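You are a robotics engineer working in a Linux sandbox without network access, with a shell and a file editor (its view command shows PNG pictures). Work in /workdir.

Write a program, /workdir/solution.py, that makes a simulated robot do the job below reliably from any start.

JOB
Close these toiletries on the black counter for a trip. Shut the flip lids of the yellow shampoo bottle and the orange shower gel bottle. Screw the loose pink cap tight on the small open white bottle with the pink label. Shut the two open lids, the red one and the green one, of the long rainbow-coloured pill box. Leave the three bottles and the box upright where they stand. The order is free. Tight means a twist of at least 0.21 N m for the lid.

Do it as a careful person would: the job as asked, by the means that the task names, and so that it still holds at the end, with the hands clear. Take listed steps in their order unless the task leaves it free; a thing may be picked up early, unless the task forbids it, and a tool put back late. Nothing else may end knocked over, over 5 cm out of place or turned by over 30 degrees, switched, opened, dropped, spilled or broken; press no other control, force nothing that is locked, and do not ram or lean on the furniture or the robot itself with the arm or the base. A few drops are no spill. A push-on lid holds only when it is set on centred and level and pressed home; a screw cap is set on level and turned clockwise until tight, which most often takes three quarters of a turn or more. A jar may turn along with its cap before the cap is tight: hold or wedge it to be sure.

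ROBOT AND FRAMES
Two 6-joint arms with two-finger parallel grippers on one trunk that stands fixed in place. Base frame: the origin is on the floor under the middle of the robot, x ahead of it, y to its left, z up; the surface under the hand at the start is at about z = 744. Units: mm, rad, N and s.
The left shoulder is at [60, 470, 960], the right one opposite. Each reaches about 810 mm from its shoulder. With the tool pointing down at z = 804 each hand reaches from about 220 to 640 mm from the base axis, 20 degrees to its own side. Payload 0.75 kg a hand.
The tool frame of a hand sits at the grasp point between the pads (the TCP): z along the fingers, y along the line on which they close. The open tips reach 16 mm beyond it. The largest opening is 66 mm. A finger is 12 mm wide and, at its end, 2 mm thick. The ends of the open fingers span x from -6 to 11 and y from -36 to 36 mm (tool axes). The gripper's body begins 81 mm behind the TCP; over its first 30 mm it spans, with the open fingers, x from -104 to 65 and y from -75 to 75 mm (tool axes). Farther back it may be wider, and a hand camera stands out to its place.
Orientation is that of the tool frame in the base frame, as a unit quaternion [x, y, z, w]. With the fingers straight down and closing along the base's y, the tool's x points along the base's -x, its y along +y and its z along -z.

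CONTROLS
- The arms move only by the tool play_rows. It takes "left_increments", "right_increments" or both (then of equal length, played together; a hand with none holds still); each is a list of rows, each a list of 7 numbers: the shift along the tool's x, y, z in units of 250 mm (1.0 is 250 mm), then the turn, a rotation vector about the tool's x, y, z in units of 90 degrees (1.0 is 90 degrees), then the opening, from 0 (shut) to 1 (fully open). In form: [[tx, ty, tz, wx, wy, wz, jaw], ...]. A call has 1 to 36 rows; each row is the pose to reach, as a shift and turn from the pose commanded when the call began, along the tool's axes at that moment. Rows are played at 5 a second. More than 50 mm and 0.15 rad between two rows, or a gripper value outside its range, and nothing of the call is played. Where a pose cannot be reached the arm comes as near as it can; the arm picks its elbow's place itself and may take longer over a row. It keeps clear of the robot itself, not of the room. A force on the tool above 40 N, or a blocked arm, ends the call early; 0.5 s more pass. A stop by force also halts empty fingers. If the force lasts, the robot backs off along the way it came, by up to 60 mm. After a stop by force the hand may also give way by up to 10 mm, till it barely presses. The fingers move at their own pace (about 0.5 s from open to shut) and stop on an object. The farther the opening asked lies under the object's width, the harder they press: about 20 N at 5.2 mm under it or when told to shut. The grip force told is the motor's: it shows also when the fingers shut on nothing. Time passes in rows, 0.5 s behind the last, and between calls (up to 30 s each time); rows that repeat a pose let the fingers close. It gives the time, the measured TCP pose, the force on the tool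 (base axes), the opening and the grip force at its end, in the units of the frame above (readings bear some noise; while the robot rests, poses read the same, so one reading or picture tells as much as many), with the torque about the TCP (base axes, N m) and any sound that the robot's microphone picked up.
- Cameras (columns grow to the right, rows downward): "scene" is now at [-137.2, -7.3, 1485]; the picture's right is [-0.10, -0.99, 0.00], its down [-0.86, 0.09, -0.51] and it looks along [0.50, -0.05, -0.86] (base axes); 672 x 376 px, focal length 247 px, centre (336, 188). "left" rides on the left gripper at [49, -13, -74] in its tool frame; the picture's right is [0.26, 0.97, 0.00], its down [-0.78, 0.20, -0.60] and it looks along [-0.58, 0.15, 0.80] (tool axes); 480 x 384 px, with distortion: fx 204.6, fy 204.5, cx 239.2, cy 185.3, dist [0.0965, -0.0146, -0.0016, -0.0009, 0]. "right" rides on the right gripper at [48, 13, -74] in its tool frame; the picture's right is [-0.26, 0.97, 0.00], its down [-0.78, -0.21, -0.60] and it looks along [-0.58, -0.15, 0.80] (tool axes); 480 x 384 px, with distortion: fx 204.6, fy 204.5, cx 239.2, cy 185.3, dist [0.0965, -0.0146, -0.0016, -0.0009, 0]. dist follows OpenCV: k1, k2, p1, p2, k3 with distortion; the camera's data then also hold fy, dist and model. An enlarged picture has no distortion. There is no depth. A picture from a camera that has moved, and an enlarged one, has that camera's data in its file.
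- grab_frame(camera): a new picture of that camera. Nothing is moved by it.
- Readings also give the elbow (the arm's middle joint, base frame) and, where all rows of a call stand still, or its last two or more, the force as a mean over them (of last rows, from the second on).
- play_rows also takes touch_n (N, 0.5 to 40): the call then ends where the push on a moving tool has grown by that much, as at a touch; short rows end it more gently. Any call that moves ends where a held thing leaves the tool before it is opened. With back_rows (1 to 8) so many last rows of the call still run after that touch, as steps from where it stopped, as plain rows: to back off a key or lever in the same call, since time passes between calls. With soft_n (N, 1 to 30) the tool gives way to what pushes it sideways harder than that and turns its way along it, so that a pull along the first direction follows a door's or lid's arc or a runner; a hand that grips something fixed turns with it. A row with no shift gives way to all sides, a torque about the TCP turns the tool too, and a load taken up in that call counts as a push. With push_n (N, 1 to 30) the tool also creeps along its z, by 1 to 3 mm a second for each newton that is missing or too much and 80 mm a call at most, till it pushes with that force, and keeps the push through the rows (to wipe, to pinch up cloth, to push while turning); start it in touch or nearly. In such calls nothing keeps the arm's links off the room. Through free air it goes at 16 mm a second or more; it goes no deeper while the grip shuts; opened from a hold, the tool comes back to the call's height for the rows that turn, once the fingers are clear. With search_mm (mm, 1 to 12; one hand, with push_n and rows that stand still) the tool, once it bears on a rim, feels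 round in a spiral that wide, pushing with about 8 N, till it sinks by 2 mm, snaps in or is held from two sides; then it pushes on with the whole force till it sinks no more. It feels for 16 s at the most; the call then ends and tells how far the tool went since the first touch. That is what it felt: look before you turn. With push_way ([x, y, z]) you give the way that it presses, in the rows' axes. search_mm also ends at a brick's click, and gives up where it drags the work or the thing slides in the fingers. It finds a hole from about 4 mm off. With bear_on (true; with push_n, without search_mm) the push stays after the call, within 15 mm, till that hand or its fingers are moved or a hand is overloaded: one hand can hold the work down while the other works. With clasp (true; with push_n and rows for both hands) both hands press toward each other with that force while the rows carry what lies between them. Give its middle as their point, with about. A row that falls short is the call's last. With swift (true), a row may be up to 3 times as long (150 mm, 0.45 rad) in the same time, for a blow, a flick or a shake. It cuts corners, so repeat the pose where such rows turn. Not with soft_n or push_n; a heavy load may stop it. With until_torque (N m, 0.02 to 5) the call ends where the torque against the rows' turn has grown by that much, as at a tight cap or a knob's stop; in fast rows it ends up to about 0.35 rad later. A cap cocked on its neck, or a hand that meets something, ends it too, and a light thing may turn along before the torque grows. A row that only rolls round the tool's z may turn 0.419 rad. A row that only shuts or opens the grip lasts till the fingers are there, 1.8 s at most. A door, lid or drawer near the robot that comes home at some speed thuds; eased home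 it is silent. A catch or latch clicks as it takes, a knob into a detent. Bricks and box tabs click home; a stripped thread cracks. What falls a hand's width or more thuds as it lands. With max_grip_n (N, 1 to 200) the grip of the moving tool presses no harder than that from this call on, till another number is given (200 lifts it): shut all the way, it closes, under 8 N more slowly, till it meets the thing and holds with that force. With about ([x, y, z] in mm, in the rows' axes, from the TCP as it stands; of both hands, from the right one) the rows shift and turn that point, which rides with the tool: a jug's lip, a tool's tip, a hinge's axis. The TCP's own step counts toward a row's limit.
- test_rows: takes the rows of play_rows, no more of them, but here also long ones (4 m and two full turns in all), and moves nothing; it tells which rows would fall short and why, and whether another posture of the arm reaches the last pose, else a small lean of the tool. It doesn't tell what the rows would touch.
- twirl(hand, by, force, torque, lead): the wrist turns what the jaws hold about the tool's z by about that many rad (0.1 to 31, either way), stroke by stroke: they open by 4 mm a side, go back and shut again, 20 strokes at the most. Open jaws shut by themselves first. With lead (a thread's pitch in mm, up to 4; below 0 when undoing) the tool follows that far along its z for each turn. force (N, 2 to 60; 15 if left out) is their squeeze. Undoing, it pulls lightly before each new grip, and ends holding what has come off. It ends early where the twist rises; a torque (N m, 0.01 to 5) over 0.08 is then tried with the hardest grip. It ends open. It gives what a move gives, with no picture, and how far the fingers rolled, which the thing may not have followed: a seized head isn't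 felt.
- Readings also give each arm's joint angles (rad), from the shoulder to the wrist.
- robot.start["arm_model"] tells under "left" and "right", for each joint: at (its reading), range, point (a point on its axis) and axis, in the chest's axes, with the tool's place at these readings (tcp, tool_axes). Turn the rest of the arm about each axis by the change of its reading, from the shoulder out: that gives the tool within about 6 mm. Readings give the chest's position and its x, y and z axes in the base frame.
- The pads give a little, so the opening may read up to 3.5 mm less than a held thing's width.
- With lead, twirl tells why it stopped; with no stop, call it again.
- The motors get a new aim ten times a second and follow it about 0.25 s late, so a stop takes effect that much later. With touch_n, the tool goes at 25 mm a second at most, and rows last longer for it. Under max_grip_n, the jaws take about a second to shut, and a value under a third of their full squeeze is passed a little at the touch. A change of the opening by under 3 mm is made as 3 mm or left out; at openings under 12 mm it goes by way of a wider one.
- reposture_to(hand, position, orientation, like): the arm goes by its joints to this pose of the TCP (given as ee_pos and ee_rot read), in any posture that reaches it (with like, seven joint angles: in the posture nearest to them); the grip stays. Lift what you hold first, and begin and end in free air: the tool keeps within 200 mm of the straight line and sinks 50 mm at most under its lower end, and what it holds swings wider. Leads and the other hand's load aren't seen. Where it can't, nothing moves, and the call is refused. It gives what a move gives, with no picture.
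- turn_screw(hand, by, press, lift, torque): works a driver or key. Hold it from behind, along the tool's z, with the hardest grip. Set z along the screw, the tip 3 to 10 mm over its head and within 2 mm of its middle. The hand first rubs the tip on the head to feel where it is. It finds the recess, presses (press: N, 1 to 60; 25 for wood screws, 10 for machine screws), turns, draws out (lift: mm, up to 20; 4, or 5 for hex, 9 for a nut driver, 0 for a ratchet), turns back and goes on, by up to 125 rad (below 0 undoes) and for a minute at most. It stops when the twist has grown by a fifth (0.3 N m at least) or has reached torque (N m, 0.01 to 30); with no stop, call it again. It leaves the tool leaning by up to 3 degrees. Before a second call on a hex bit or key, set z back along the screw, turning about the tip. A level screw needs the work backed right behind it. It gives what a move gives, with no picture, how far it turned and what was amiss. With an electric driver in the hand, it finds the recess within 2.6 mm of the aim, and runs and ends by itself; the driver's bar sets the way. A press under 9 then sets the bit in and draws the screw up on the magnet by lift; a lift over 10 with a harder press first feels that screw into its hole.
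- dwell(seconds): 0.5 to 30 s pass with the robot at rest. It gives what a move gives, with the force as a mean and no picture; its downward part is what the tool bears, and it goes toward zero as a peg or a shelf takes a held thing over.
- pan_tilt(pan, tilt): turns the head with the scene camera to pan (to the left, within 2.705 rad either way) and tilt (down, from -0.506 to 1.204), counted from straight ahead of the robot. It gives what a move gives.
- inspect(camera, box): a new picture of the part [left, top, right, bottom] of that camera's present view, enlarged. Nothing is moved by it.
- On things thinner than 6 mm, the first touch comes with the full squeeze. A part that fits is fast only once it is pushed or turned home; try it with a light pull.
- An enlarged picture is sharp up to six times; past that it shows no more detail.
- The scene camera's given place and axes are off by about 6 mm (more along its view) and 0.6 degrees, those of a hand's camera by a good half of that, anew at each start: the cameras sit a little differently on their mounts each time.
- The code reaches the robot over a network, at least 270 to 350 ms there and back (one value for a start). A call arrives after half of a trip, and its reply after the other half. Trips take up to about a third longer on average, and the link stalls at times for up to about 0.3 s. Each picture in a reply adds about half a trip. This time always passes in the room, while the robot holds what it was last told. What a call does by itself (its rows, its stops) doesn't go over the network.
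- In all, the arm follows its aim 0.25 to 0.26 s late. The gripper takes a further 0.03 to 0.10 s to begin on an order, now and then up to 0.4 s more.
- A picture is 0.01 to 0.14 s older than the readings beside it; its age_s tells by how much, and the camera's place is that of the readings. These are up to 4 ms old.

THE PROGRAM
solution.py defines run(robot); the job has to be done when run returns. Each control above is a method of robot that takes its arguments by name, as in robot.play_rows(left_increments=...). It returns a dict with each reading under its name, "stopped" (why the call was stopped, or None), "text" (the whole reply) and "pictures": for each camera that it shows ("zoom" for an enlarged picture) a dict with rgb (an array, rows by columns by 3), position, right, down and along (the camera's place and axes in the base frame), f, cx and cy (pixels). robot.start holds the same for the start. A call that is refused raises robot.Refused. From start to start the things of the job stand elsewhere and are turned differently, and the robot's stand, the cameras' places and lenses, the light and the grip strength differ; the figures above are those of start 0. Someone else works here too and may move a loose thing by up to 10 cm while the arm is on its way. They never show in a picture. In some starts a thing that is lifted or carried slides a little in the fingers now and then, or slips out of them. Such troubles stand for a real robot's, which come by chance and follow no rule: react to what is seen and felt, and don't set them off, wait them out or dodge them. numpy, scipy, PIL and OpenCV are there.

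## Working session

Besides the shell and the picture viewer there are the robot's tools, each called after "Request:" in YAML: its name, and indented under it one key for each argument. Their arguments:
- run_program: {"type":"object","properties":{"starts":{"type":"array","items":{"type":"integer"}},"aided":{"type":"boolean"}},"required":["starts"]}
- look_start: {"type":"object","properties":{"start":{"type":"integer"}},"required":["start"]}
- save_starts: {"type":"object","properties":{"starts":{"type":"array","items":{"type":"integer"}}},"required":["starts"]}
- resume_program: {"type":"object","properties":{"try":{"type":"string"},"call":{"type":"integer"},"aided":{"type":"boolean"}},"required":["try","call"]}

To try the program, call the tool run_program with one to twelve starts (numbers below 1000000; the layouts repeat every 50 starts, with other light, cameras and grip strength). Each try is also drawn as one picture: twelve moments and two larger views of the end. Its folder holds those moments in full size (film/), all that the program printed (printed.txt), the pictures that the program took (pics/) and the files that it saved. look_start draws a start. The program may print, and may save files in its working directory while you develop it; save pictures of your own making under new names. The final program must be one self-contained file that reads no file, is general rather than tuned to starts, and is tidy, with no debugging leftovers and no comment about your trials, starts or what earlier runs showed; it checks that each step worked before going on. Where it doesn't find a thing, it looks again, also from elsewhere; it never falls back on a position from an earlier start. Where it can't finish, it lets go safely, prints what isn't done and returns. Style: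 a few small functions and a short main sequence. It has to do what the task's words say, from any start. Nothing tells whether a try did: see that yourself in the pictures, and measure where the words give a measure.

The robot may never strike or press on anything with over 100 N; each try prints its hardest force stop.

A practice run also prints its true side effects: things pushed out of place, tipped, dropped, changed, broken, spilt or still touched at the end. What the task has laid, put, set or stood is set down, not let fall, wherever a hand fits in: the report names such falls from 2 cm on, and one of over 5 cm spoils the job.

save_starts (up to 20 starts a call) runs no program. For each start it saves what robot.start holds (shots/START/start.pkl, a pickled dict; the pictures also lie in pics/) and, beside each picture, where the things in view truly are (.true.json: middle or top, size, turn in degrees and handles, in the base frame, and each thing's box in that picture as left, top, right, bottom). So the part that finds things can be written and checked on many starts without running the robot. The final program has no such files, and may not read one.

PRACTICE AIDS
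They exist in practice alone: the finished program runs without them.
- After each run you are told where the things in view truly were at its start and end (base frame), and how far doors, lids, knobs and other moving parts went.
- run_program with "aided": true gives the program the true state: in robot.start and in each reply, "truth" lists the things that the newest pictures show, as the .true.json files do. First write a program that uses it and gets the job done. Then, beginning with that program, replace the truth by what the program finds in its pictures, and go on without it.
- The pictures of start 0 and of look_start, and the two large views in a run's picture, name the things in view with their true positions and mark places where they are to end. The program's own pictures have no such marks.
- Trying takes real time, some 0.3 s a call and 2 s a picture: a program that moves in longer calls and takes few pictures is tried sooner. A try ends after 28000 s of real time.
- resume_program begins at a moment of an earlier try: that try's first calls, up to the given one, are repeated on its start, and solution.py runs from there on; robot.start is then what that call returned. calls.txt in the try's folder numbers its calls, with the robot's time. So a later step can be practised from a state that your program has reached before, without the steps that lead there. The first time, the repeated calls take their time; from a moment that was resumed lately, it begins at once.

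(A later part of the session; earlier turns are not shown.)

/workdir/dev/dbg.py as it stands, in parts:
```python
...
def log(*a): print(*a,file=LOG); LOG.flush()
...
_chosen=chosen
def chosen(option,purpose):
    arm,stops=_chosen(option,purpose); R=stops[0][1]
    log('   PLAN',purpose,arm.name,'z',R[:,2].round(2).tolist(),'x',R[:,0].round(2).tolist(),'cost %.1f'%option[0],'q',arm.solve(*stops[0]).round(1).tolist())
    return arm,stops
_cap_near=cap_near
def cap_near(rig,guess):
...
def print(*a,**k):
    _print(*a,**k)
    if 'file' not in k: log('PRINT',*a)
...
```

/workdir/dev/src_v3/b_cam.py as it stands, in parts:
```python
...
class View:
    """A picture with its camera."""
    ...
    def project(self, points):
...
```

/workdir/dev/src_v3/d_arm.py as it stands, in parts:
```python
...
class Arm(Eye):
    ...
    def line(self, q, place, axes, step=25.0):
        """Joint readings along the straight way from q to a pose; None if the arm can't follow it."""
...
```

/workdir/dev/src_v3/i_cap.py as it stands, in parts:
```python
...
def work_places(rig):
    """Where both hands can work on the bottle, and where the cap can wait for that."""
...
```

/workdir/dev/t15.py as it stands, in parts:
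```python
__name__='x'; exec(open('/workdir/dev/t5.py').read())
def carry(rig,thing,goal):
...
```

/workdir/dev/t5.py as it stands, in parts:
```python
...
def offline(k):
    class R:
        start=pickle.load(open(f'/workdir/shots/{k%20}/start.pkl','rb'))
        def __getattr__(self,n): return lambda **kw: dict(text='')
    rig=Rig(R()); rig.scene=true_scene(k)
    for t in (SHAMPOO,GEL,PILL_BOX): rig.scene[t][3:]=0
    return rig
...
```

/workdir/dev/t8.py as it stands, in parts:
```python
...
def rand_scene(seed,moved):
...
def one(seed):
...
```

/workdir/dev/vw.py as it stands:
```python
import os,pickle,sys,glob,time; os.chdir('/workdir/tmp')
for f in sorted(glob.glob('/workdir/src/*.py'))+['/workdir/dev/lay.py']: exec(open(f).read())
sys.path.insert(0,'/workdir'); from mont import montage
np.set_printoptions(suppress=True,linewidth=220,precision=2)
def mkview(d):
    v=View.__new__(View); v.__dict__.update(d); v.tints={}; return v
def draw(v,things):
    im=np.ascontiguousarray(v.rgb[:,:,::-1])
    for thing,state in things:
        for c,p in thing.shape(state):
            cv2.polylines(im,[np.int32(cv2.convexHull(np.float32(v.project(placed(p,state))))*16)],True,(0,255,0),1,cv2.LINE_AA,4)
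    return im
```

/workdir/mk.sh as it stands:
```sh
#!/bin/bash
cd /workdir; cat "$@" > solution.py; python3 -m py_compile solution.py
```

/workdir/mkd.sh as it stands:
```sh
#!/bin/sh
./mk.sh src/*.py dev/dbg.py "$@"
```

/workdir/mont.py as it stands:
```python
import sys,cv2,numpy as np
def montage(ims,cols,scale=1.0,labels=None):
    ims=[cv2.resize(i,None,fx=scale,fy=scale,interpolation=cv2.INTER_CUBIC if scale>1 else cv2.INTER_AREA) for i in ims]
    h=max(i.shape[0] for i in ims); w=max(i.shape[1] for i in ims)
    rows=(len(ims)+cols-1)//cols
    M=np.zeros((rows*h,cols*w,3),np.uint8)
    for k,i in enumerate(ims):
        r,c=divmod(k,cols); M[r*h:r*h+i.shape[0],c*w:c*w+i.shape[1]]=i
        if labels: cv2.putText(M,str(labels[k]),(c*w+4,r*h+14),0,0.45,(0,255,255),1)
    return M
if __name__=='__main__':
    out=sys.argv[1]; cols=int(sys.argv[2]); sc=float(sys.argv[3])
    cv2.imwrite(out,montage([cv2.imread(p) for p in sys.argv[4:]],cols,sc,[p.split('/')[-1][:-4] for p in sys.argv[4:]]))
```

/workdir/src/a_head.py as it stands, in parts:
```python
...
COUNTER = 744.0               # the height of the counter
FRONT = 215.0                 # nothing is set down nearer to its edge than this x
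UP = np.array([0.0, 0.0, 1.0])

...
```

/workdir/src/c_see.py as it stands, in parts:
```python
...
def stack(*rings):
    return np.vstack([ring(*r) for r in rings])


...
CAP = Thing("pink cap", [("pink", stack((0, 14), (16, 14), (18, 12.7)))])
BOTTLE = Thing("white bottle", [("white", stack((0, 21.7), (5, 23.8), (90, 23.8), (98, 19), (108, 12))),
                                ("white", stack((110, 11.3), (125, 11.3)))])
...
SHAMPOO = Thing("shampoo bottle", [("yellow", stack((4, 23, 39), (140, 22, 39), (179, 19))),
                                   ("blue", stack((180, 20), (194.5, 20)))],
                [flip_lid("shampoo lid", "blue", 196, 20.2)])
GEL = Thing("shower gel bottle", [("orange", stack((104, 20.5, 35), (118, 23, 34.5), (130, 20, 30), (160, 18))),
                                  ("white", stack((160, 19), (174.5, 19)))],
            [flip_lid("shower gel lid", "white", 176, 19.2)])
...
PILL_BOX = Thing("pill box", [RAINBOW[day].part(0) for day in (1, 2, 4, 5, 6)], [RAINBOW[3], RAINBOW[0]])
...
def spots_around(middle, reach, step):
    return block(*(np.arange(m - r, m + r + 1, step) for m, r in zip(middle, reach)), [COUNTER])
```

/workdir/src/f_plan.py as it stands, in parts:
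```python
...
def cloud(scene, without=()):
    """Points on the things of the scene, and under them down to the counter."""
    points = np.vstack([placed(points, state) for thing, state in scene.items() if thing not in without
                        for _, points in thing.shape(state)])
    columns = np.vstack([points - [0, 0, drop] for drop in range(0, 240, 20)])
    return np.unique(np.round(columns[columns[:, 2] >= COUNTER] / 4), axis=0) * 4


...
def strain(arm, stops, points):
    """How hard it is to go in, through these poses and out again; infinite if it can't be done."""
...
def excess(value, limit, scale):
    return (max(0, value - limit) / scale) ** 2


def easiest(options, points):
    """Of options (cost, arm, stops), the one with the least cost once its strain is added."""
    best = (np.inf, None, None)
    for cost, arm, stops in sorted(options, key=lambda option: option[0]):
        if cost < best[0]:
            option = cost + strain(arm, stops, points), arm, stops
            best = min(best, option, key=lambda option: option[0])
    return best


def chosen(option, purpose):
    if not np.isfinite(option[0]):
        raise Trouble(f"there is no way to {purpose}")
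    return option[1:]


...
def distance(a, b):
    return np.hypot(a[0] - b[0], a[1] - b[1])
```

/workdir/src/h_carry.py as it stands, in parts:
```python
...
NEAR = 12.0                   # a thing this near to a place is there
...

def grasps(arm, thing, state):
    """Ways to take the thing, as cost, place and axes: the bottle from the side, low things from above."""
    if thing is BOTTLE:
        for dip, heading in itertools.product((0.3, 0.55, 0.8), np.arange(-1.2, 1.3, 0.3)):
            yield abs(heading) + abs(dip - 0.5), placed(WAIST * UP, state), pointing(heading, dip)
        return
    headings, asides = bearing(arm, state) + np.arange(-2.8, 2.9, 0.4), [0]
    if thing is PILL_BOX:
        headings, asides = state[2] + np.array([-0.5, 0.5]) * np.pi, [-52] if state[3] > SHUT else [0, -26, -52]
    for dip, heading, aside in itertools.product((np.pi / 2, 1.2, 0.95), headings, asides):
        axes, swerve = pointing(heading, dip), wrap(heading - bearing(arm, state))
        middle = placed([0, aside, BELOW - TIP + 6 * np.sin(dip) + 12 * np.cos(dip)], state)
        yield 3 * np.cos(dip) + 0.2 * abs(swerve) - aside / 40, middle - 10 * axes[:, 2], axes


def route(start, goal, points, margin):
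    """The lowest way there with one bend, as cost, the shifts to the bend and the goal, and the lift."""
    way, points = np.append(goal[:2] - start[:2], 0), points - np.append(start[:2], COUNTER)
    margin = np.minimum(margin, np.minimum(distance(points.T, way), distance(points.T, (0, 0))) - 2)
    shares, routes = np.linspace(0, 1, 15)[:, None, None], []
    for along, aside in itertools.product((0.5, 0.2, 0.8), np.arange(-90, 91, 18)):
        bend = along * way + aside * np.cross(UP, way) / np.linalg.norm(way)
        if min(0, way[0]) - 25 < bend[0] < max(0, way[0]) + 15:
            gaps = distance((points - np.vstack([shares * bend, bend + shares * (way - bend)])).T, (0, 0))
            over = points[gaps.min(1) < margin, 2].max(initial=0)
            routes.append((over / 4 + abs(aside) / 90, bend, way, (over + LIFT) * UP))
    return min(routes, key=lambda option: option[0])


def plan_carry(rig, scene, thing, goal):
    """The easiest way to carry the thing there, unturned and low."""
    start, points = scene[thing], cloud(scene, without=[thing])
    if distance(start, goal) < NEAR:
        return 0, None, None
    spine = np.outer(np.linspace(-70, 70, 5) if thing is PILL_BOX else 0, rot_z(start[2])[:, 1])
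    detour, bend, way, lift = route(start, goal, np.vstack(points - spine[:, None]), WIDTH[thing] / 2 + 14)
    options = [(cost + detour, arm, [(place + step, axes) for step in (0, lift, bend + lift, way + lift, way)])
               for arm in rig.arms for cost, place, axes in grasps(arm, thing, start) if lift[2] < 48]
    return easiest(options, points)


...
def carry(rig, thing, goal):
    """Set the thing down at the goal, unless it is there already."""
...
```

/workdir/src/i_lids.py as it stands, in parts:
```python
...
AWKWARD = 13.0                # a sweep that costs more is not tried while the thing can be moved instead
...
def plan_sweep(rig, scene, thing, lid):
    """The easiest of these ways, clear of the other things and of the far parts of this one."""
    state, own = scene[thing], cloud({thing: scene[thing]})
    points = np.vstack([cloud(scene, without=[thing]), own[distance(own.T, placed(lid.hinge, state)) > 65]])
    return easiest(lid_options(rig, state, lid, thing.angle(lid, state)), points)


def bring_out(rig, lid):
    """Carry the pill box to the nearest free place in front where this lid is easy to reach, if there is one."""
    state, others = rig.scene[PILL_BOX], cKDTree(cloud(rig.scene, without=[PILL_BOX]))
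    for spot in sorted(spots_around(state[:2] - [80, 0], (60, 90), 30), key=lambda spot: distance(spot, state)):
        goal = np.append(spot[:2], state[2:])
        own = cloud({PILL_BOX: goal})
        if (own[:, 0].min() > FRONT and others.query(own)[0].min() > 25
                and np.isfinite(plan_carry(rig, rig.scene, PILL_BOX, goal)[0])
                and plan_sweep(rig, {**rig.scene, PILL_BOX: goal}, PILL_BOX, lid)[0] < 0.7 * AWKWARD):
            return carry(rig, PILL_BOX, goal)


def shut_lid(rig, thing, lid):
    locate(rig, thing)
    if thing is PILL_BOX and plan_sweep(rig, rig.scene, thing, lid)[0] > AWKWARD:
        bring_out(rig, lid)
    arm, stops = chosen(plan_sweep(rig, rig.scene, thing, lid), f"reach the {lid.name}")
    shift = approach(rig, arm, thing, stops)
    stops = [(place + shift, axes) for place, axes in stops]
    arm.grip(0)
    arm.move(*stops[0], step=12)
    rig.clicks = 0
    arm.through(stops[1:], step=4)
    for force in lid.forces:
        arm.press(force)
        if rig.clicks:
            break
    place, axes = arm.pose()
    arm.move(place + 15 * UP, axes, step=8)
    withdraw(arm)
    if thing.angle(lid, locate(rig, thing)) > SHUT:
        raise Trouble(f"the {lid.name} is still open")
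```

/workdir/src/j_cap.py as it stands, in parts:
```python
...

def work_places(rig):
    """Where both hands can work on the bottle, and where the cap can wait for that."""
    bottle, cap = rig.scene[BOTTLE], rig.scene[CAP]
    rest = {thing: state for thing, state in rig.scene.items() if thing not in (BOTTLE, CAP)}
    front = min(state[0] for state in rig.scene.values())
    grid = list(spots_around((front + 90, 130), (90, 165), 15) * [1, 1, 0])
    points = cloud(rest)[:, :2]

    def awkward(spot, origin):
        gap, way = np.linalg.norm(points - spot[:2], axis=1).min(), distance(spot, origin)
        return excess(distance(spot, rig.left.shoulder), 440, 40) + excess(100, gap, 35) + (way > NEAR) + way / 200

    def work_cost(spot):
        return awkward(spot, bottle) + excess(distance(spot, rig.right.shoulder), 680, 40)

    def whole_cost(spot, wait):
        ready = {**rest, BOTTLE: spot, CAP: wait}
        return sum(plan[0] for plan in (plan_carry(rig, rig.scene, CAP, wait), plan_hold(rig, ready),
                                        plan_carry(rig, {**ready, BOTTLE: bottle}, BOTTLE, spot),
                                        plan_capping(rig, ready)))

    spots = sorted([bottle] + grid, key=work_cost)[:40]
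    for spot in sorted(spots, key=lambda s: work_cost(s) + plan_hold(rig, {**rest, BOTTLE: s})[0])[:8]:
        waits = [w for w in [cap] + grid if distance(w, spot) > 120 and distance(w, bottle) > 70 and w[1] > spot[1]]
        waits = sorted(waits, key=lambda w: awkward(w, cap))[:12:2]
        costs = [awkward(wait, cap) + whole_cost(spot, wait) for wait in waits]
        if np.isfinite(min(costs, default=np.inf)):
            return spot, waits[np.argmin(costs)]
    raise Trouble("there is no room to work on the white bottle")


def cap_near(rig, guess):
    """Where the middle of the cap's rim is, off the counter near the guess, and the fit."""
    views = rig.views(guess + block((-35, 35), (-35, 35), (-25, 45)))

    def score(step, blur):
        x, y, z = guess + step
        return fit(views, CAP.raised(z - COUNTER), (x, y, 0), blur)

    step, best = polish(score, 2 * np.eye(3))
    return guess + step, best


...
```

```bash
cd /workdir && export OMP_NUM_THREADS=1 && LIDS=no timeout 550 python3 dev/t8.py 0 40 2 | sort -n | cut -c1-330
```

```text
0 ok [0.7 1.2 0.4 0.7 1.2] 
1 ok [0.3 0.1 5.6 1.5 0.1] 
2 ok [2.4 0.1 6.2 1.1 0.1] 
3 ok [2.5 0.6 0.3 0.3 0.6] 
4 BAD [inf] {'shampoo': [450.0, 340.0, 0.0], 'shower': [430.0, -120.0, 0.0], 'pill': [328.9, 35.2, -2.6], 'white': [434.5, 75.4, 0.0], 'pink': [340.0, 140.0, 0.0]}
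5 ok [0.5 1.5 0.3 0.4 1.5] 
6 ok [0.4 0.5 0.4 0.7 0.5] 
7 BAD [inf] {'shampoo': [500.0, 290.0, 0.0], 'shower': [480.0, -170.0, 0.0], 'pill': [427.2, -54.9, -1.7], 'white': [421.5, 164.6, 0.0], 'pink': [390.0, 90.0, 0.0]}
8 ok [2.2 0.9 0.3 0.5 0.9] 
9 ok [0.8 1.4 1.7 0.8 1.4] 
10 BAD [inf] {'shampoo': [500.0, 340.0, 0.0], 'shower': [480.0, -120.0, 0.0], 'pill': [341.0, 5.7, -2.2], 'white': [465.1, 8.1, 0.0], 'pink': [390.0, 140.0, 0.0]}
11 BAD [inf] {'shampoo': [400.0, 240.0, 0.0], 'shower': [380.0, -220.0, 0.0], 'pill': [277.4, -139.7, -3.0], 'white': [290.3, 129.9, 0.0], 'pink': [290.0, 40.0, 0.0]}
12 ok [2.4 0.5 0.3 0.6 0.5] 
13 ok [7.7 0.1 5.8 4.1 0.1] 
14 ok [2.2 0.3 1.3 0.4 0.3] 
15 ok [1.  0.2 1.3 0.6 0.2] 
16 ok [2.  0.8 3.1 0.4 0.8] 
17 ok [2.3 1.  0.3 0.5 0.9] 
18 ok [0.3 1.1 0.3 0.5 1.1] 
19 ok [0.4 0.4 1.5 1.1 0.4] 
20 ok [0.9 1.8 0.7 2.1 1.8] 
21 ok [2.  2.4 8.5 1.4 2.4] 
22 ok [1.9 0.9 0.4 0.5 0.9] 
23 ok [2.2 0.8 0.3 1.2 0.8] 
24 ok [2.5 0.5 2.8 0.8 0.5] 
25 ok [1.2 0.5 0.4 0.4 0.5] 
26 ok [1.6 0.6 0.8 0.4 0.6] 
27 ok [1.4 2.7 0.3 0.4 2.7] 
28 BAD [inf] {'shampoo': [500.0, 340.0, 0.0], 'shower': [480.0, -120.0, 0.0], 'pill': [380.7, 28.8, 1.1], 'white': [387.1, 240.5, 0.0], 'pink': [390.0, 140.0, 0.0]}
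29 ok [0.3 0.5 0.3 0.6 0.5] 
30 ok [0.7 1.  0.3 1.  1. ] 
31 ok [0.3 2.4 2.1 1.4 2.4] 
32 ok [0.5 1.9 1.6 0.7 1.9] 
33 ok [0.5 0.6 0.7 1.  0.6] 
34 ok [1.  1.  2.5 2.1 1. ] 
35 ok [0.9 8.4 1.  2.2 8.4] 
36 ok [2.7 1.1 1.3 0.7 1.1] 
37 ok [0.3 0.1 1.  0.5 0.1] 
38 ok [3.1 0.3 1.6 2.  0.3] 
39 ok [2.2 0.7 2.3 0.5 0.7] 
```

```bash
cd /workdir && cat > dev/t16.py <<'EOF'
__name__='x'; src=open('/workdir/dev/t8.py').read(); exec(src[:src.index('a,b=map')])
_pc,_ph,_pp=plan_carry,plan_hold,plan_capping
L=[]
def plan_carry(rig,scene,thing,goal):
    r=_pc(rig,scene,thing,goal); L.append((thing.name[:4],tuple(np.round(goal[:2]).astype(int).tolist()),round(float(r[0]),1))); return r
def plan_capping(rig,scene):
    r=_pp(rig,scene); L.append(('capping',round(float(r[0]),1))); return r
def plan_hold(rig,scene):
    r=_ph(rig,scene); L.append(('hold',round(float(r[0]),1))) if CAP in scene else 0; return r
import matplotlib; matplotlib.use('Agg')
EOF
python3 -c "import matplotlib" 2>&1 | tail -1; sed -i '$d' dev/t16.py; cat >> dev/t16.py <<'EOF'
ims=[]
for seed in map(int,sys.argv[1:]):
    rig=offline(seed%20); rig.scene=rand_scene(seed,seed>=1000); L.clear()
    for t in (SHAMPOO,GEL,PILL_BOX): rig.scene[t][3:]=0
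    try: r=work_places(rig); print(seed,'ok',r)
    except Trouble: r=None
    rows=[L[i:i+4] for i in range(0,len(L),4)]
    print(seed,'n',len(rows),'inf share',{rows[0][j][0]:round(np.mean([np.isinf(r[j][-1]) for r in rows]),2).item() for j in range(4)} if rows else None,sorted({r[2][1] for r in rows}),flush=True)
    im=np.full((420,700,3),255,np.uint8)
    P=lambda p:np.int32(np.column_stack([400-p[:,1],600-p[:,0]]))
    for t,s in rig.scene.items(): cv2.polylines(im,[cv2.convexHull(P(cloud({t:s})))],True,(0,0,0),1)
    for row in rows:
        cv2.circle(im,tuple(P(np.array([row[2][1]]))[0].tolist()),3,(0,0,255),-1); cv2.circle(im,tuple(P(np.array([row[0][1]]))[0].tolist()),2,(255,0,0),-1)
    cv2.imwrite('lay_%d.png'%seed,im)
EOF
export OMP_NUM_THREADS=1; (python3 dev/t16.py 4 7 10 > tmp/a.txt & python3 dev/t16.py 11 28 > tmp/b.txt; wait); cat tmp/a.txt tmp/b.txt; rm -f tmp/m.png; python3 mont.py tmp/m.png 3 0.7 tmp/lay_4.png tmp/lay_7.png tmp/lay_10.png tmp/lay_11.png tmp/lay_28.png
```

```text
ModuleNotFoundError: No module named 'matplotlib'
4 n 48 inf share {'pink': 0.17, 'hold': 1.0, 'whit': 0.0, 'capping': 0.15} [(374, 145), (374, 160), (374, 175), (389, 130), (389, 145), (389, 160), (404, 130), (404, 145)]
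7 n 48 inf share {'pink': 1.0, 'hold': 0.0, 'whit': 0.0, 'capping': 0.65} [(390, 130), (390, 145), (390, 160), (405, 130), (405, 145), (405, 160), (420, 145), (420, 160)]
10 n 48 inf share {'pink': 0.0, 'hold': 1.0, 'whit': 0.0, 'capping': 0.0} [(341, 130), (341, 145), (341, 160), (356, 130), (356, 145), (356, 160), (371, 130), (371, 145)]
11 n 48 inf share {'pink': 1.0, 'hold': 0.0, 'whit': 0.0, 'capping': 0.29} [(277, 145), (277, 160), (290, 130), (292, 130), (292, 145), (292, 160), (307, 145), (337, 130)]
28 n 48 inf share {'pink': 0.81, 'hold': 1.0, 'whit': 0.0, 'capping': 0.79} [(381, 130), (381, 145), (381, 160), (381, 175), (396, 145), (396, 160), (396, 175), (411, 145)]
```

View /workdir/tmp/m.png

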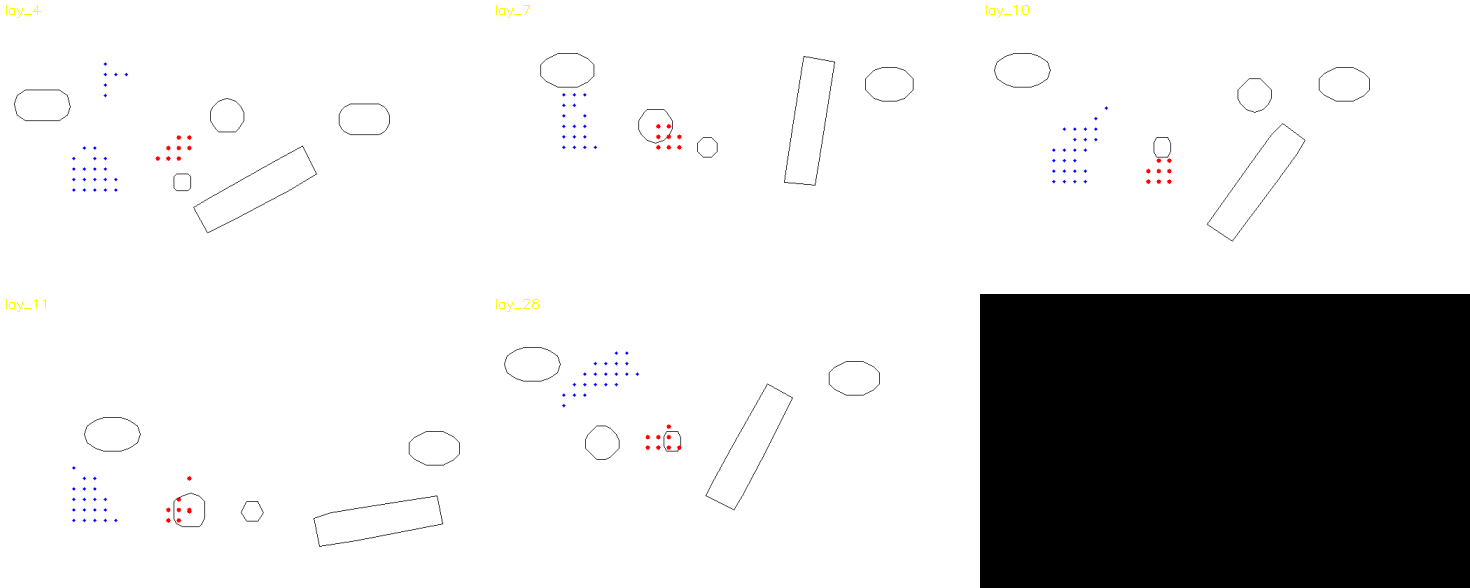

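```bash
cd /workdir && cat > dev/t17.py <<'EOF'
__name__='x'; exec(open('/workdir/dev/t5.py').read())
import json
ims=[]
for k,d in ((8,'030_start8'),(24,'029_start24'),(29,'030_start29')):
    f=sorted(glob.glob(f'/workdir/runs/{d}/pics/*scene.png'))
    f=[x for x in f if os.path.exists(x[:-4]+'.json')][-1] if len(f)<2 else f[1]
    j=json.load(open(f[:-4]+'.json')); j['rgb']=cv2.imread(f)[:,:,::-1]; print(f,{k:v for k,v in j.items() if k!='rgb'})
    v=View(j); X,Y=np.meshgrid(np.arange(600,100,-1.),np.arange(500,-500,-1.),indexing='ij')
    px=v.project(np.stack([X,Y,X*0+COUNTER],-1)); im=cv2.remap(np.ascontiguousarray(j['rgb'][:,:,::-1]),px.astype(np.float32),None,cv2.INTER_LINEAR)
    im=np.uint8(255*(im/255.)**0.6)
    for x in range(150,400,50): cv2.line(im,(0,600-x),(60,600-x),(0,255,0),1); cv2.putText(im,str(x),(62,604-x),0,0.45,(0,255,0))
    cv2.imwrite(f'top_{k}.png',im)
EOF
python3 dev/t17.py | cut -c1-200; rm -f tmp/m.png; python3 mont.py tmp/m.png 2 0.75 tmp/top_8.png tmp/top_24.png tmp/top_29.png
```

```text
/workdir/runs/030_start8/pics/002_scene.png {'position': [-127.8, -0.0, 1495.6], 'right': [0.0003, -1.0, 0.0], 'down': [-0.7825, -0.0002, -0.6226], 'along': [0.6226, 0.0002, -0.7825], 'f': 258.1, 'cx'
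/workdir/runs/029_start24/pics/002_scene.png {'position': [-127.8, 0.0, 1495.4], 'right': [0.0007, -1.0, 0.0], 'down': [-0.7835, -0.0005, -0.6214], 'along': [0.6214, 0.0004, -0.7835], 'f': 241.4, 'cx'
/workdir/runs/030_start29/pics/002_scene.png {'position': [-127.9, 0.1, 1495.3], 'right': [0.0017, -1.0, 0.0], 'down': [-0.7839, -0.0013, -0.6208], 'along': [0.6208, 0.001, -0.7839], 'f': 293.0, 'cx':
```

View /workdir/tmp/m.png

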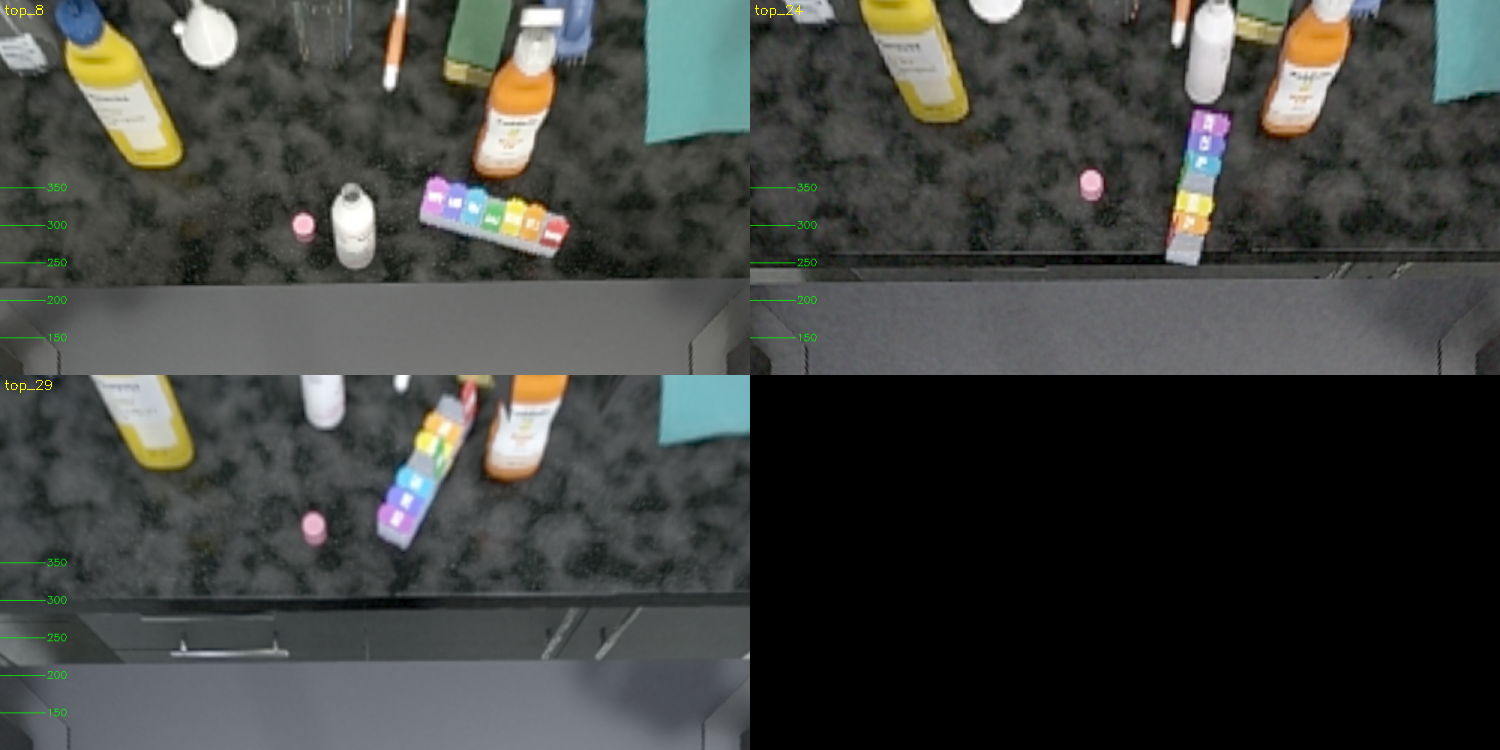

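```bash
cd /workdir && python3 - <<'EOF'
p='src/a_head.py'; s=open(p).read()
s=s.replace('FRONT = 215.0                 # nothing is set down nearer to its edge than this x\n','')
open(p,'w').write(s)
p='src/h_carry.py'; s=open(p).read()
s=s.replace('''def grasps(''','''def free_spots(rig, y, width):
    """A grid of places for things, no nearer to the counter's edge than the foremost one stands."""
    front = min(state[0] for state in rig.scene.values())
    return list(spots_around((front + 90, y), (90, width), 15) * [1, 1, 0])


def grasps(''')
s=s.replace("for arm in rig.arms for cost, place, axes in grasps(arm, thing, start) if lift[2] < 48]","for arm in rig.arms for cost, place, axes in grasps(arm, thing, start) if thing is CAP or lift[2] < 48]")
open(p,'w').write(s)
p='src/i_lids.py'; s=open(p).read()
a=s.index('def bring_out'); b=s.index('def shut_lid')
s=s[:a]+'''def bring_out(rig, lid):
    """Carry the pill box forward to the nearest free place where this lid is easy to reach, if there is one."""
    state, others = rig.scene[PILL_BOX], cKDTree(cloud(rig.scene, without=[PILL_BOX]))
    spots = [spot for spot in free_spots(rig, state[1], 90) if spot[0] < state[0] and distance(spot, state) > 40]
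    for spot in sorted(spots, key=lambda spot: distance(spot, state))[::3]:
        goal = np.append(spot[:2], state[2:])
        if (others.query(cloud({PILL_BOX: goal}))[0].min() > 25
                and np.isfinite(plan_carry(rig, rig.scene, PILL_BOX, goal)[0])
                and plan_sweep(rig, {**rig.scene, PILL_BOX: goal}, PILL_BOX, lid)[0] < 0.75 * AWKWARD):
            return carry(rig, PILL_BOX, goal)


'''+s[b:]
open(p,'w').write(s)
p='src/j_cap.py'; s=open(p).read()
a=s.index('def work_places'); b=s.index('def cap_near')
s=s[:a]+'''def work_places(rig):
    """Where both hands can work on the bottle, and where the cap can wait for that."""
    bottle, cap, grid = rig.scene[BOTTLE], rig.scene[CAP], free_spots(rig, 130, 165)
    rest = {thing: state for thing, state in rig.scene.items() if thing not in (BOTTLE, CAP)}
    others = cKDTree(cloud(rest)[:, :2])

    def awkward(spot, origin):
        gap, way = others.query(spot[:2])[0], distance(spot, origin)
        return excess(distance(spot, rig.left.shoulder), 440, 40) + excess(100, gap, 35) + (way > NEAR) + way / 200

    def work_cost(spot):
        return awkward(spot, bottle) + excess(distance(spot, rig.right.shoulder), 680, 40)

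    def whole_cost(spot, wait):
        ready = {**rest, BOTTLE: spot, CAP: wait}
        plans = (plan_carry(rig, rig.scene, CAP, wait), plan_carry(rig, {**ready, BOTTLE: bottle}, BOTTLE, spot),
                 plan_hold(rig, ready), plan_capping(rig, ready))
        return awkward(wait, cap) + sum(plan[0] for plan in plans)

    spots, options = sorted([bottle] + grid, key=work_cost)[:120], []
    for spot in sorted(spots, key=lambda s: work_cost(s) + plan_hold(rig, {**rest, BOTTLE: s})[0])[:24:3]:
        waits = [w for w in [cap] + grid if distance(w, spot) > 120 and distance(w, bottle) > 70 and w[1] > spot[1]]
        options += [(whole_cost(spot, w), spot, w) for w in sorted(waits, key=lambda w: awkward(w, cap))[:12:2]]
        if any(option[0] < 25 for option in options):
            break
    return chosen(cheapest(options), "work on the white bottle")


'''+s[b:]
open(p,'w').write(s)
p='src/f_plan.py'; s=open(p).read()
a=s.index('def easiest'); b=s.index('def chosen')
s=s[:a]+'''def cheapest(options):
    return min(options, key=lambda option: option[0], default=(np.inf, None, None))


def easiest(options, points):
    """Of options (cost, arm, stops), the one with the least cost once its strain is added."""
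    best = cheapest([])
    for cost, arm, stops in sorted(options, key=lambda option: option[0]):
        if cost < best[0]:
            best = cheapest([best, (cost + strain(arm, stops, points), arm, stops)])
    return best


'''+s[b:]
open(p,'w').write(s)
p='src/h_carry.py'; s=open(p).read()
s=s.replace("return min(routes, key=lambda option: option[0])","return cheapest(routes)")
open(p,'w').write(s)
p='dev/dbg.py'; s=open(p).read()
s=s.replace("    arm,stops=_chosen(option,purpose); R=stops[0][1]\n","    arm,stops=_chosen(option,purpose)\n    if not isinstance(arm,Arm): log('   WORK',*option); return arm,stops\n    R=stops[0][1]\n")
open(p,'w').write(s)
EOF
./mkd.sh; export OMP_NUM_THREADS=1; (python3 dev/t16.py 4 7 10 > tmp/a.txt & (python3 dev/t16.py 11 28; python3 dev/t15.py 29) > tmp/b.txt; wait); cat tmp/a.txt tmp/b.txt
```

```text
4 ok (array([463.9, 145. ,   0. ]), array([328.9, 235. ,   0. ]))
4 n 6 inf share {'pink': 0.0, 'whit': 0.0, 'hold': 0.0, 'capping': 0.0} [11.0]
11 ok (array([292.4, 130. ,   0. ]), array([277.4, 250. ,   0. ]))
11 n 48 inf share {'pink': 0.33, 'whit': 0.0, 'hold': 0.0, 'capping': 0.4} [0.6, 1.0, 1.1, 1.2, 1.3, 1.9]
29 green pill box lid r h6 d61 c7.8
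  carry pill box [459. -55.] -> [390. -25.] l h-28 d54 c4.4
29 red pill box lid r h5 d61 c8.4
  carry pill box [390. -25.] -> [459. -55.] l h-28 d54 c4.4
21sTraceback (most recent call last):
  File "/workdir/dev/t16.py", line 22, in <module>
    cv2.circle(im,tuple(P(np.array([row[2][1]]))[0].tolist()),3,(0,0,255),-1); cv2.circle(im,tuple(P(np.array([row[0][1]]))[0].tolist()),2,(255,0,0),-1)
                        ~^^^^^^^^^^^^^^^^^^^^^^^
  File "/workdir/dev/t16.py", line 19, in <lambda>
    P=lambda p:np.int32(np.column_stack([400-p[:,1],600-p[:,0]]))
                                             ~^^^^^
IndexError: too many indices for array: array is 1-dimensional, but 2 were indexed
Traceback (most recent call last):
  File "/workdir/dev/t16.py", line 22, in <module>
    cv2.circle(im,tuple(P(np.array([row[2][1]]))[0].tolist()),3,(0,0,255),-1); cv2.circle(im,tuple(P(np.array([row[0][1]]))[0].tolist()),2,(255,0,0),-1)
                        ~^^^^^^^^^^^^^^^^^^^^^^^
  File "/workdir/dev/t16.py", line 19, in <lambda>
    P=lambda p:np.int32(np.column_stack([400-p[:,1],600-p[:,0]]))
                                             ~^^^^^
IndexError: too many indices for array: array is 1-dimensional, but 2 were indexed
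```

```bash
cd /workdir && export OMP_NUM_THREADS=1 && cat > dev/t18.py <<'EOF'
__name__='x'; src=open('/workdir/dev/t8.py').read(); exec(src[:src.index('a,b=map')])
for seed in map(int,sys.argv[1:]):
    t0=time.process_time(); s,c,s0=one(seed); print(s,c.round(1),'%.0fs'%(time.process_time()-t0),flush=True)
EOF
(LIDS=no timeout 560 python3 dev/t18.py 4 7 10 11 28 > tmp/a.txt; timeout 300 python3 dev/t5.py 0 1 2 3 4 5 6 7 8 >> tmp/a.txt) & timeout 560 python3 dev/t5.py $(seq 9 29) > tmp/b.txt; wait; cat tmp/a.txt tmp/b.txt | cut -c1-190
```

```text
4 [ 2.8  0.6 11.   4.1  0.6] 12s
7 [28.5  0.1  2.3  2.7  0.1] 45s
10 [ 0.3  1.2 11.1  3.9  1.2] 15s
11 [35.9  0.   1.3  1.   0. ] 80s
28 [6.8 0.7 5.3 3.7 0.7] 13s
```

```bash
cd /workdir && export OMP_NUM_THREADS=1 && time timeout 200 python3 -u dev/t5.py 0 20 2>&1 | tail -5
```

```text
0 B [408. -47.] C [340.  90.] W [387. 130.] dL 471 dR 683 wait [297. 220.] l h-30 d90 c0.4 | carry l h-17 d31 c1.4 | hold r h82 d5 c2.1 74 | cap l h-9 d90 c1.4 45s
20 B [429.  40.] C [340. 140.] W [365. 190.] dL 413 dR 726 wait [485. 220.] l h41 d68 c2.2 | carry l h0 d45 c0.6 | hold r h58 d5 c7.9 74 | cap l h-33 d90 c4.0 16s
real	1m1.326s
user	0m56.872s
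sys	0m4.404s
```

```bash
cd /workdir && python3 - <<'EOF'
p='src/j_cap.py'; s=open(p).read()
s=s.replace('''    spots, options = sorted([bottle] + grid, key=work_cost)[:120], []
    for spot in sorted(spots, key=lambda s: work_cost(s) + plan_hold(rig, {**rest, BOTTLE: s})[0])[:24:3]:
''','''    spots, options = sorted([bottle] + grid, key=work_cost), []
    spots = spots[:24] + spots[24:120:4]
    for spot in sorted(spots, key=lambda s: work_cost(s) + plan_hold(rig, {**rest, BOTTLE: s})[0])[:6]:
''')
open(p,'w').write(s)
EOF
./mkd.sh; export OMP_NUM_THREADS=1; (LIDS=no timeout 200 python3 -u dev/t18.py 4 10 28 > tmp/a.txt; timeout 400 python3 -u dev/t5.py $(seq 0 12) >> tmp/a.txt) & timeout 560 python3 -u dev/t5.py $(seq 13 29) > tmp/b.txt; wait; cat tmp/a.txt tmp/b.txt | cut -c1-190
```

```text
4 [inf] 24s
10 [ 0.3  1.2 11.1  3.9  1.2] 11s
28 [6.8 0.7 5.3 3.7 0.7] 6s
0 B [408. -47.] C [340.  90.] W [297. 175.] dL 378 dR 687 wait [327. 295.] l h-168 d90 c1.0 | carry l h-34 d45 c2.1 | hold r h76 d5 c2.4 74 | cap l h44 d90 c0.8 26s
1 B [491.   8.] C [340.  40.] W [327. 145.] dL 420 dR 670 wait [327. 280.] l h-56 d90 c2.7 | carry l h-17 d45 c2.0 | hold r h66 d5 c1.4 74 | cap l h41 d90 c0.8 20s
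2 B [408.  74.] C [290.  90.] W [395. 160.] dL 456 dR 713 wait [290. 220.] l h-58 d90 c0.8 | carry l h0 d31 c0.2 | hold r h55 d5 c3.1 74 | cap l h110 d90 c1.7 21s
3 B [480. 189.] C [340.  90.] W [313. 160.] dL 400 dR 678 wait [313. 295.] l h-53 d90 c0.5 | carry l h51 d45 c3.3 | hold r h88 d5 c1.3 74 | cap l h42 d90 c0.7 23s
4 B [496. -65.] C [390.  40.] W [383. 115.] dL 479 dR 668 wait [383. 280.] l h-52 d68 c2.5 | carry l h-68 d17 c3.1 | hold r h81 d5 c0.8 74 | cap l h26 d90 c2.1 19s
5 B [469.  64.] C [390.  90.] W [364. 115.] dL 467 dR 659 wait [379. 250.] l h19 d54 c2.3 | carry l h0 d31 c0.3 | hold r h83 d5 c0.6 74 | cap l h-37 d90 c1.1 16s
6 B [513.  23.] C [340.  40.] W [329. 115.] dL 445 dR 643 wait [314. 235.] l h-56 d90 c1.2 | carry l h-17 d45 c2.0 | hold r h85 d5 c0.3 74 | cap l h-45 d90 c0.5 23s
7 B [423.  77.] C [390. 140.] W [390. 130.] dL 473 dR 684 wait [405. 250.] l h-67 d54 c4.4 | carry l h0 d31 c0.2 | hold r h54 d5 c1.6 74 | cap l h84 d90 c1.8 14s
8 B [262.  23.] C [290.  90.] W [262. 130.] dL 395 dR 633 wait [277. 250.] l h-81 d54 c3.1 | carry r h51 d45 c5.2 | hold r h92 d5 c0.3 74 | cap l h-48 d90 c0.8 23s
9 B [496.  69.] C [340.  90.] W [340. 115.] dL 452 dR 648 wait [340. 250.] l h-122 d90 c0.9 | carry l h0 d31 c0.5 | hold r h64 d5 c1.0 74 | cap l h59 d90 c2.2 17s
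10 B [509. 180.] C [340. 140.] W [333. 145.] dL 424 dR 672 wait [333. 295.] l h-26 d90 c0.6 | carry l h0 d45 c0.7 | hold r h66 d5 c1.4 74 | cap l h-35 d90 c0.7 18s
11 B [481.  49.] C [340.  90.] W [370. 175.] dL 427 dR 715 wait [340. 295.] l h-168 d90 c2.5 | carry l h0 d31 c0.3 | hold r h71 d5 c6.6 74 | cap l h45 d90 c2.2 21s
12 B [475. -17.] C [340.  90.] W [328. 175.] dL 398 dR 698 wait [343. 295.] l h-7 d54 c2.6 | carry l h-68 d31 c2.2 | hold r h67 d5 c3.2 74 | cap l h45 d90 c2.9 19s
13 B [446. -43.] C [340.  90.] W [333. 130.] dL 436 dR 659 wait [318. 250.] l h-53 d90 c0.4 | carry l h-34 d31 c1.8 | hold r h65 d5 c1.3 74 | cap l h-43 d90 c0.4 22s
14 B [406. -55.] C [340.  90.] W [362. 130.] dL 454 dR 671 wait [302. 250.] l h-99 d90 c0.6 | carry l h-17 d31 c1.3 | hold r h83 d5 c1.6 74 | cap l h-25 d90 c0.8 18s
15 B [448.  57.] C [290.  90.] W [282. 100.] dL 431 dR 611 wait [267. 220.] l h-58 d90 c0.4 | carry l h0 d45 c2.3 | hold r h89 d5 c0.3 74 | cap l h-33 d90 c0.5 22s
16 B [381.  71.] C [290.  90.] W [286. 130.] dL 408 dR 641 wait [286. 265.] l h32 d68 c2.3 | carry l h0 d45 c1.5 | hold r h89 d5 c0.3 74 | cap l h55 d90 c1.5 24s
17 B [450. -75.] C [340.  90.] W [311. 100.] dL 447 dR 622 wait [326. 235.] l h-30 d90 c0.4 | carry l h-68 d31 c3.2 | hold r h86 d5 c0.3 74 | cap l h-24 d90 c0.5 18s
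18 B [485.  96.] C [390.  40.] W [337. 115.] dL 450 dR 647 wait [352. 250.] l h-6 d68 c2.5 | carry l h0 d45 c0.6 | hold r h85 d5 c0.4 74 | cap l h-39 d90 c0.5 24s
19 B [431. 109.] C [290.  40.] W [306. 115.] dL 432 dR 634 wait [261. 235.] l h-61 d90 c0.5 | carry l h17 d45 c0.9 | hold r h87 d5 c0.3 74 | cap l h67 d90 c0.9 21s
20 B [429.  40.] C [340. 140.] W [395. 160.] dL 456 dR 713 wait [335. 265.] l h-118 d90 c0.6 | carry l h0 d45 c0.6 | hold r h82 d5 c10.2 81 | cap l h-19 d90 c0.7 14s
21 B [466.  20.] C [390.  90.] W [370. 160.] dL 438 dR 702 wait [385. 280.] l h-71 d68 c2.6 | carry l h-17 d31 c0.7 | hold r h56 d5 c2.7 74 | cap l h47 d90 c1.6 18s
22 B [382. 152.] C [290.  90.] W [290. 145.] dL 398 dR 656 wait [290. 280.] l h9 d68 c3.2 | carry l h0 d45 c0.8 | hold r h90 d5 c0.5 74 | cap l h-42 d90 c2.1 20s
23 B [470. -69.] C [340.  90.] W [309. 100.] dL 445 dR 621 wait [309. 235.] l h-53 d90 c0.3 | carry l h-68 d31 c3.3 | hold r h87 d5 c0.3 74 | cap l h-46 d90 c0.4 17s
24 B [ 474. -110.] C [340.  40.] W [331. 115.] dL 446 dR 644 wait [331. 295.] l h-171 d90 c2.0 | carry l h-68 d31 c5.7 | hold r h85 d5 c0.6 74 | cap l h24 d90 c0.7 21s
25 B [478. 238.] C [340. 140.] W [340. 175.] dL 406 dR 703 wait [355. 295.] l h19 d54 c2.3 | carry l h51 d31 c1.8 | hold r h66 d5 c3.2 74 | cap l h66 d90 c4.1 15s
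26 B [463.   0.] C [390.  90.] W [372. 145.] dL 450 dR 689 wait [372. 295.] l h-94 d90 c1.2 | carry l h-17 d31 c0.8 | hold r h56 d5 c2.0 74 | cap l h48 d90 c0.8 18s
27 B [484. 208.] C [340. 140.] W [355. 175.] dL 417 dR 709 wait [340. 295.] l h-26 d90 c0.8 | carry l h17 d31 c0.4 | hold r h58 d5 c6.0 74 | cap l h-34 d90 c1.4 13s
28 B [401. -50.] C [340.  90.] W [380. 145.] dL 456 dR 693 wait [320. 250.] l h-30 d90 c0.4 | carry l h-17 d31 c1.5 | hold r h83 d5 c2.7 74 | cap l h-23 d90 c1.1 22s
29 B [553.  76.] C [390.  90.] W [390. 130.] dL 473 dR 684 wait [390. 265.] l h-163 d90 c2.2 | carry l h-17 d17 c0.8 | hold r h54 d5 c1.7 74 | cap l h-34 d90 c2.0 15s
```

```bash
cd /workdir && python3 - <<'EOF'
p='src/j_cap.py'; s=open(p).read()
s=s.replace('''    spots, options = sorted([bottle] + grid, key=work_cost), []
    spots = spots[:24] + spots[24:120:4]
    for spot in sorted(spots, key=lambda s: work_cost(s) + plan_hold(rig, {**rest, BOTTLE: s})[0])[:6]:
''','''    spots, options = sorted([bottle] + grid, key=work_cost)[:120], []
    for spot in sorted(spots, key=lambda s: work_cost(s) + plan_hold(rig, {**rest, BOTTLE: s})[0])[:12:2]:
''')
open(p,'w').write(s)
EOF
./mkd.sh
```

```text
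(no output)
```

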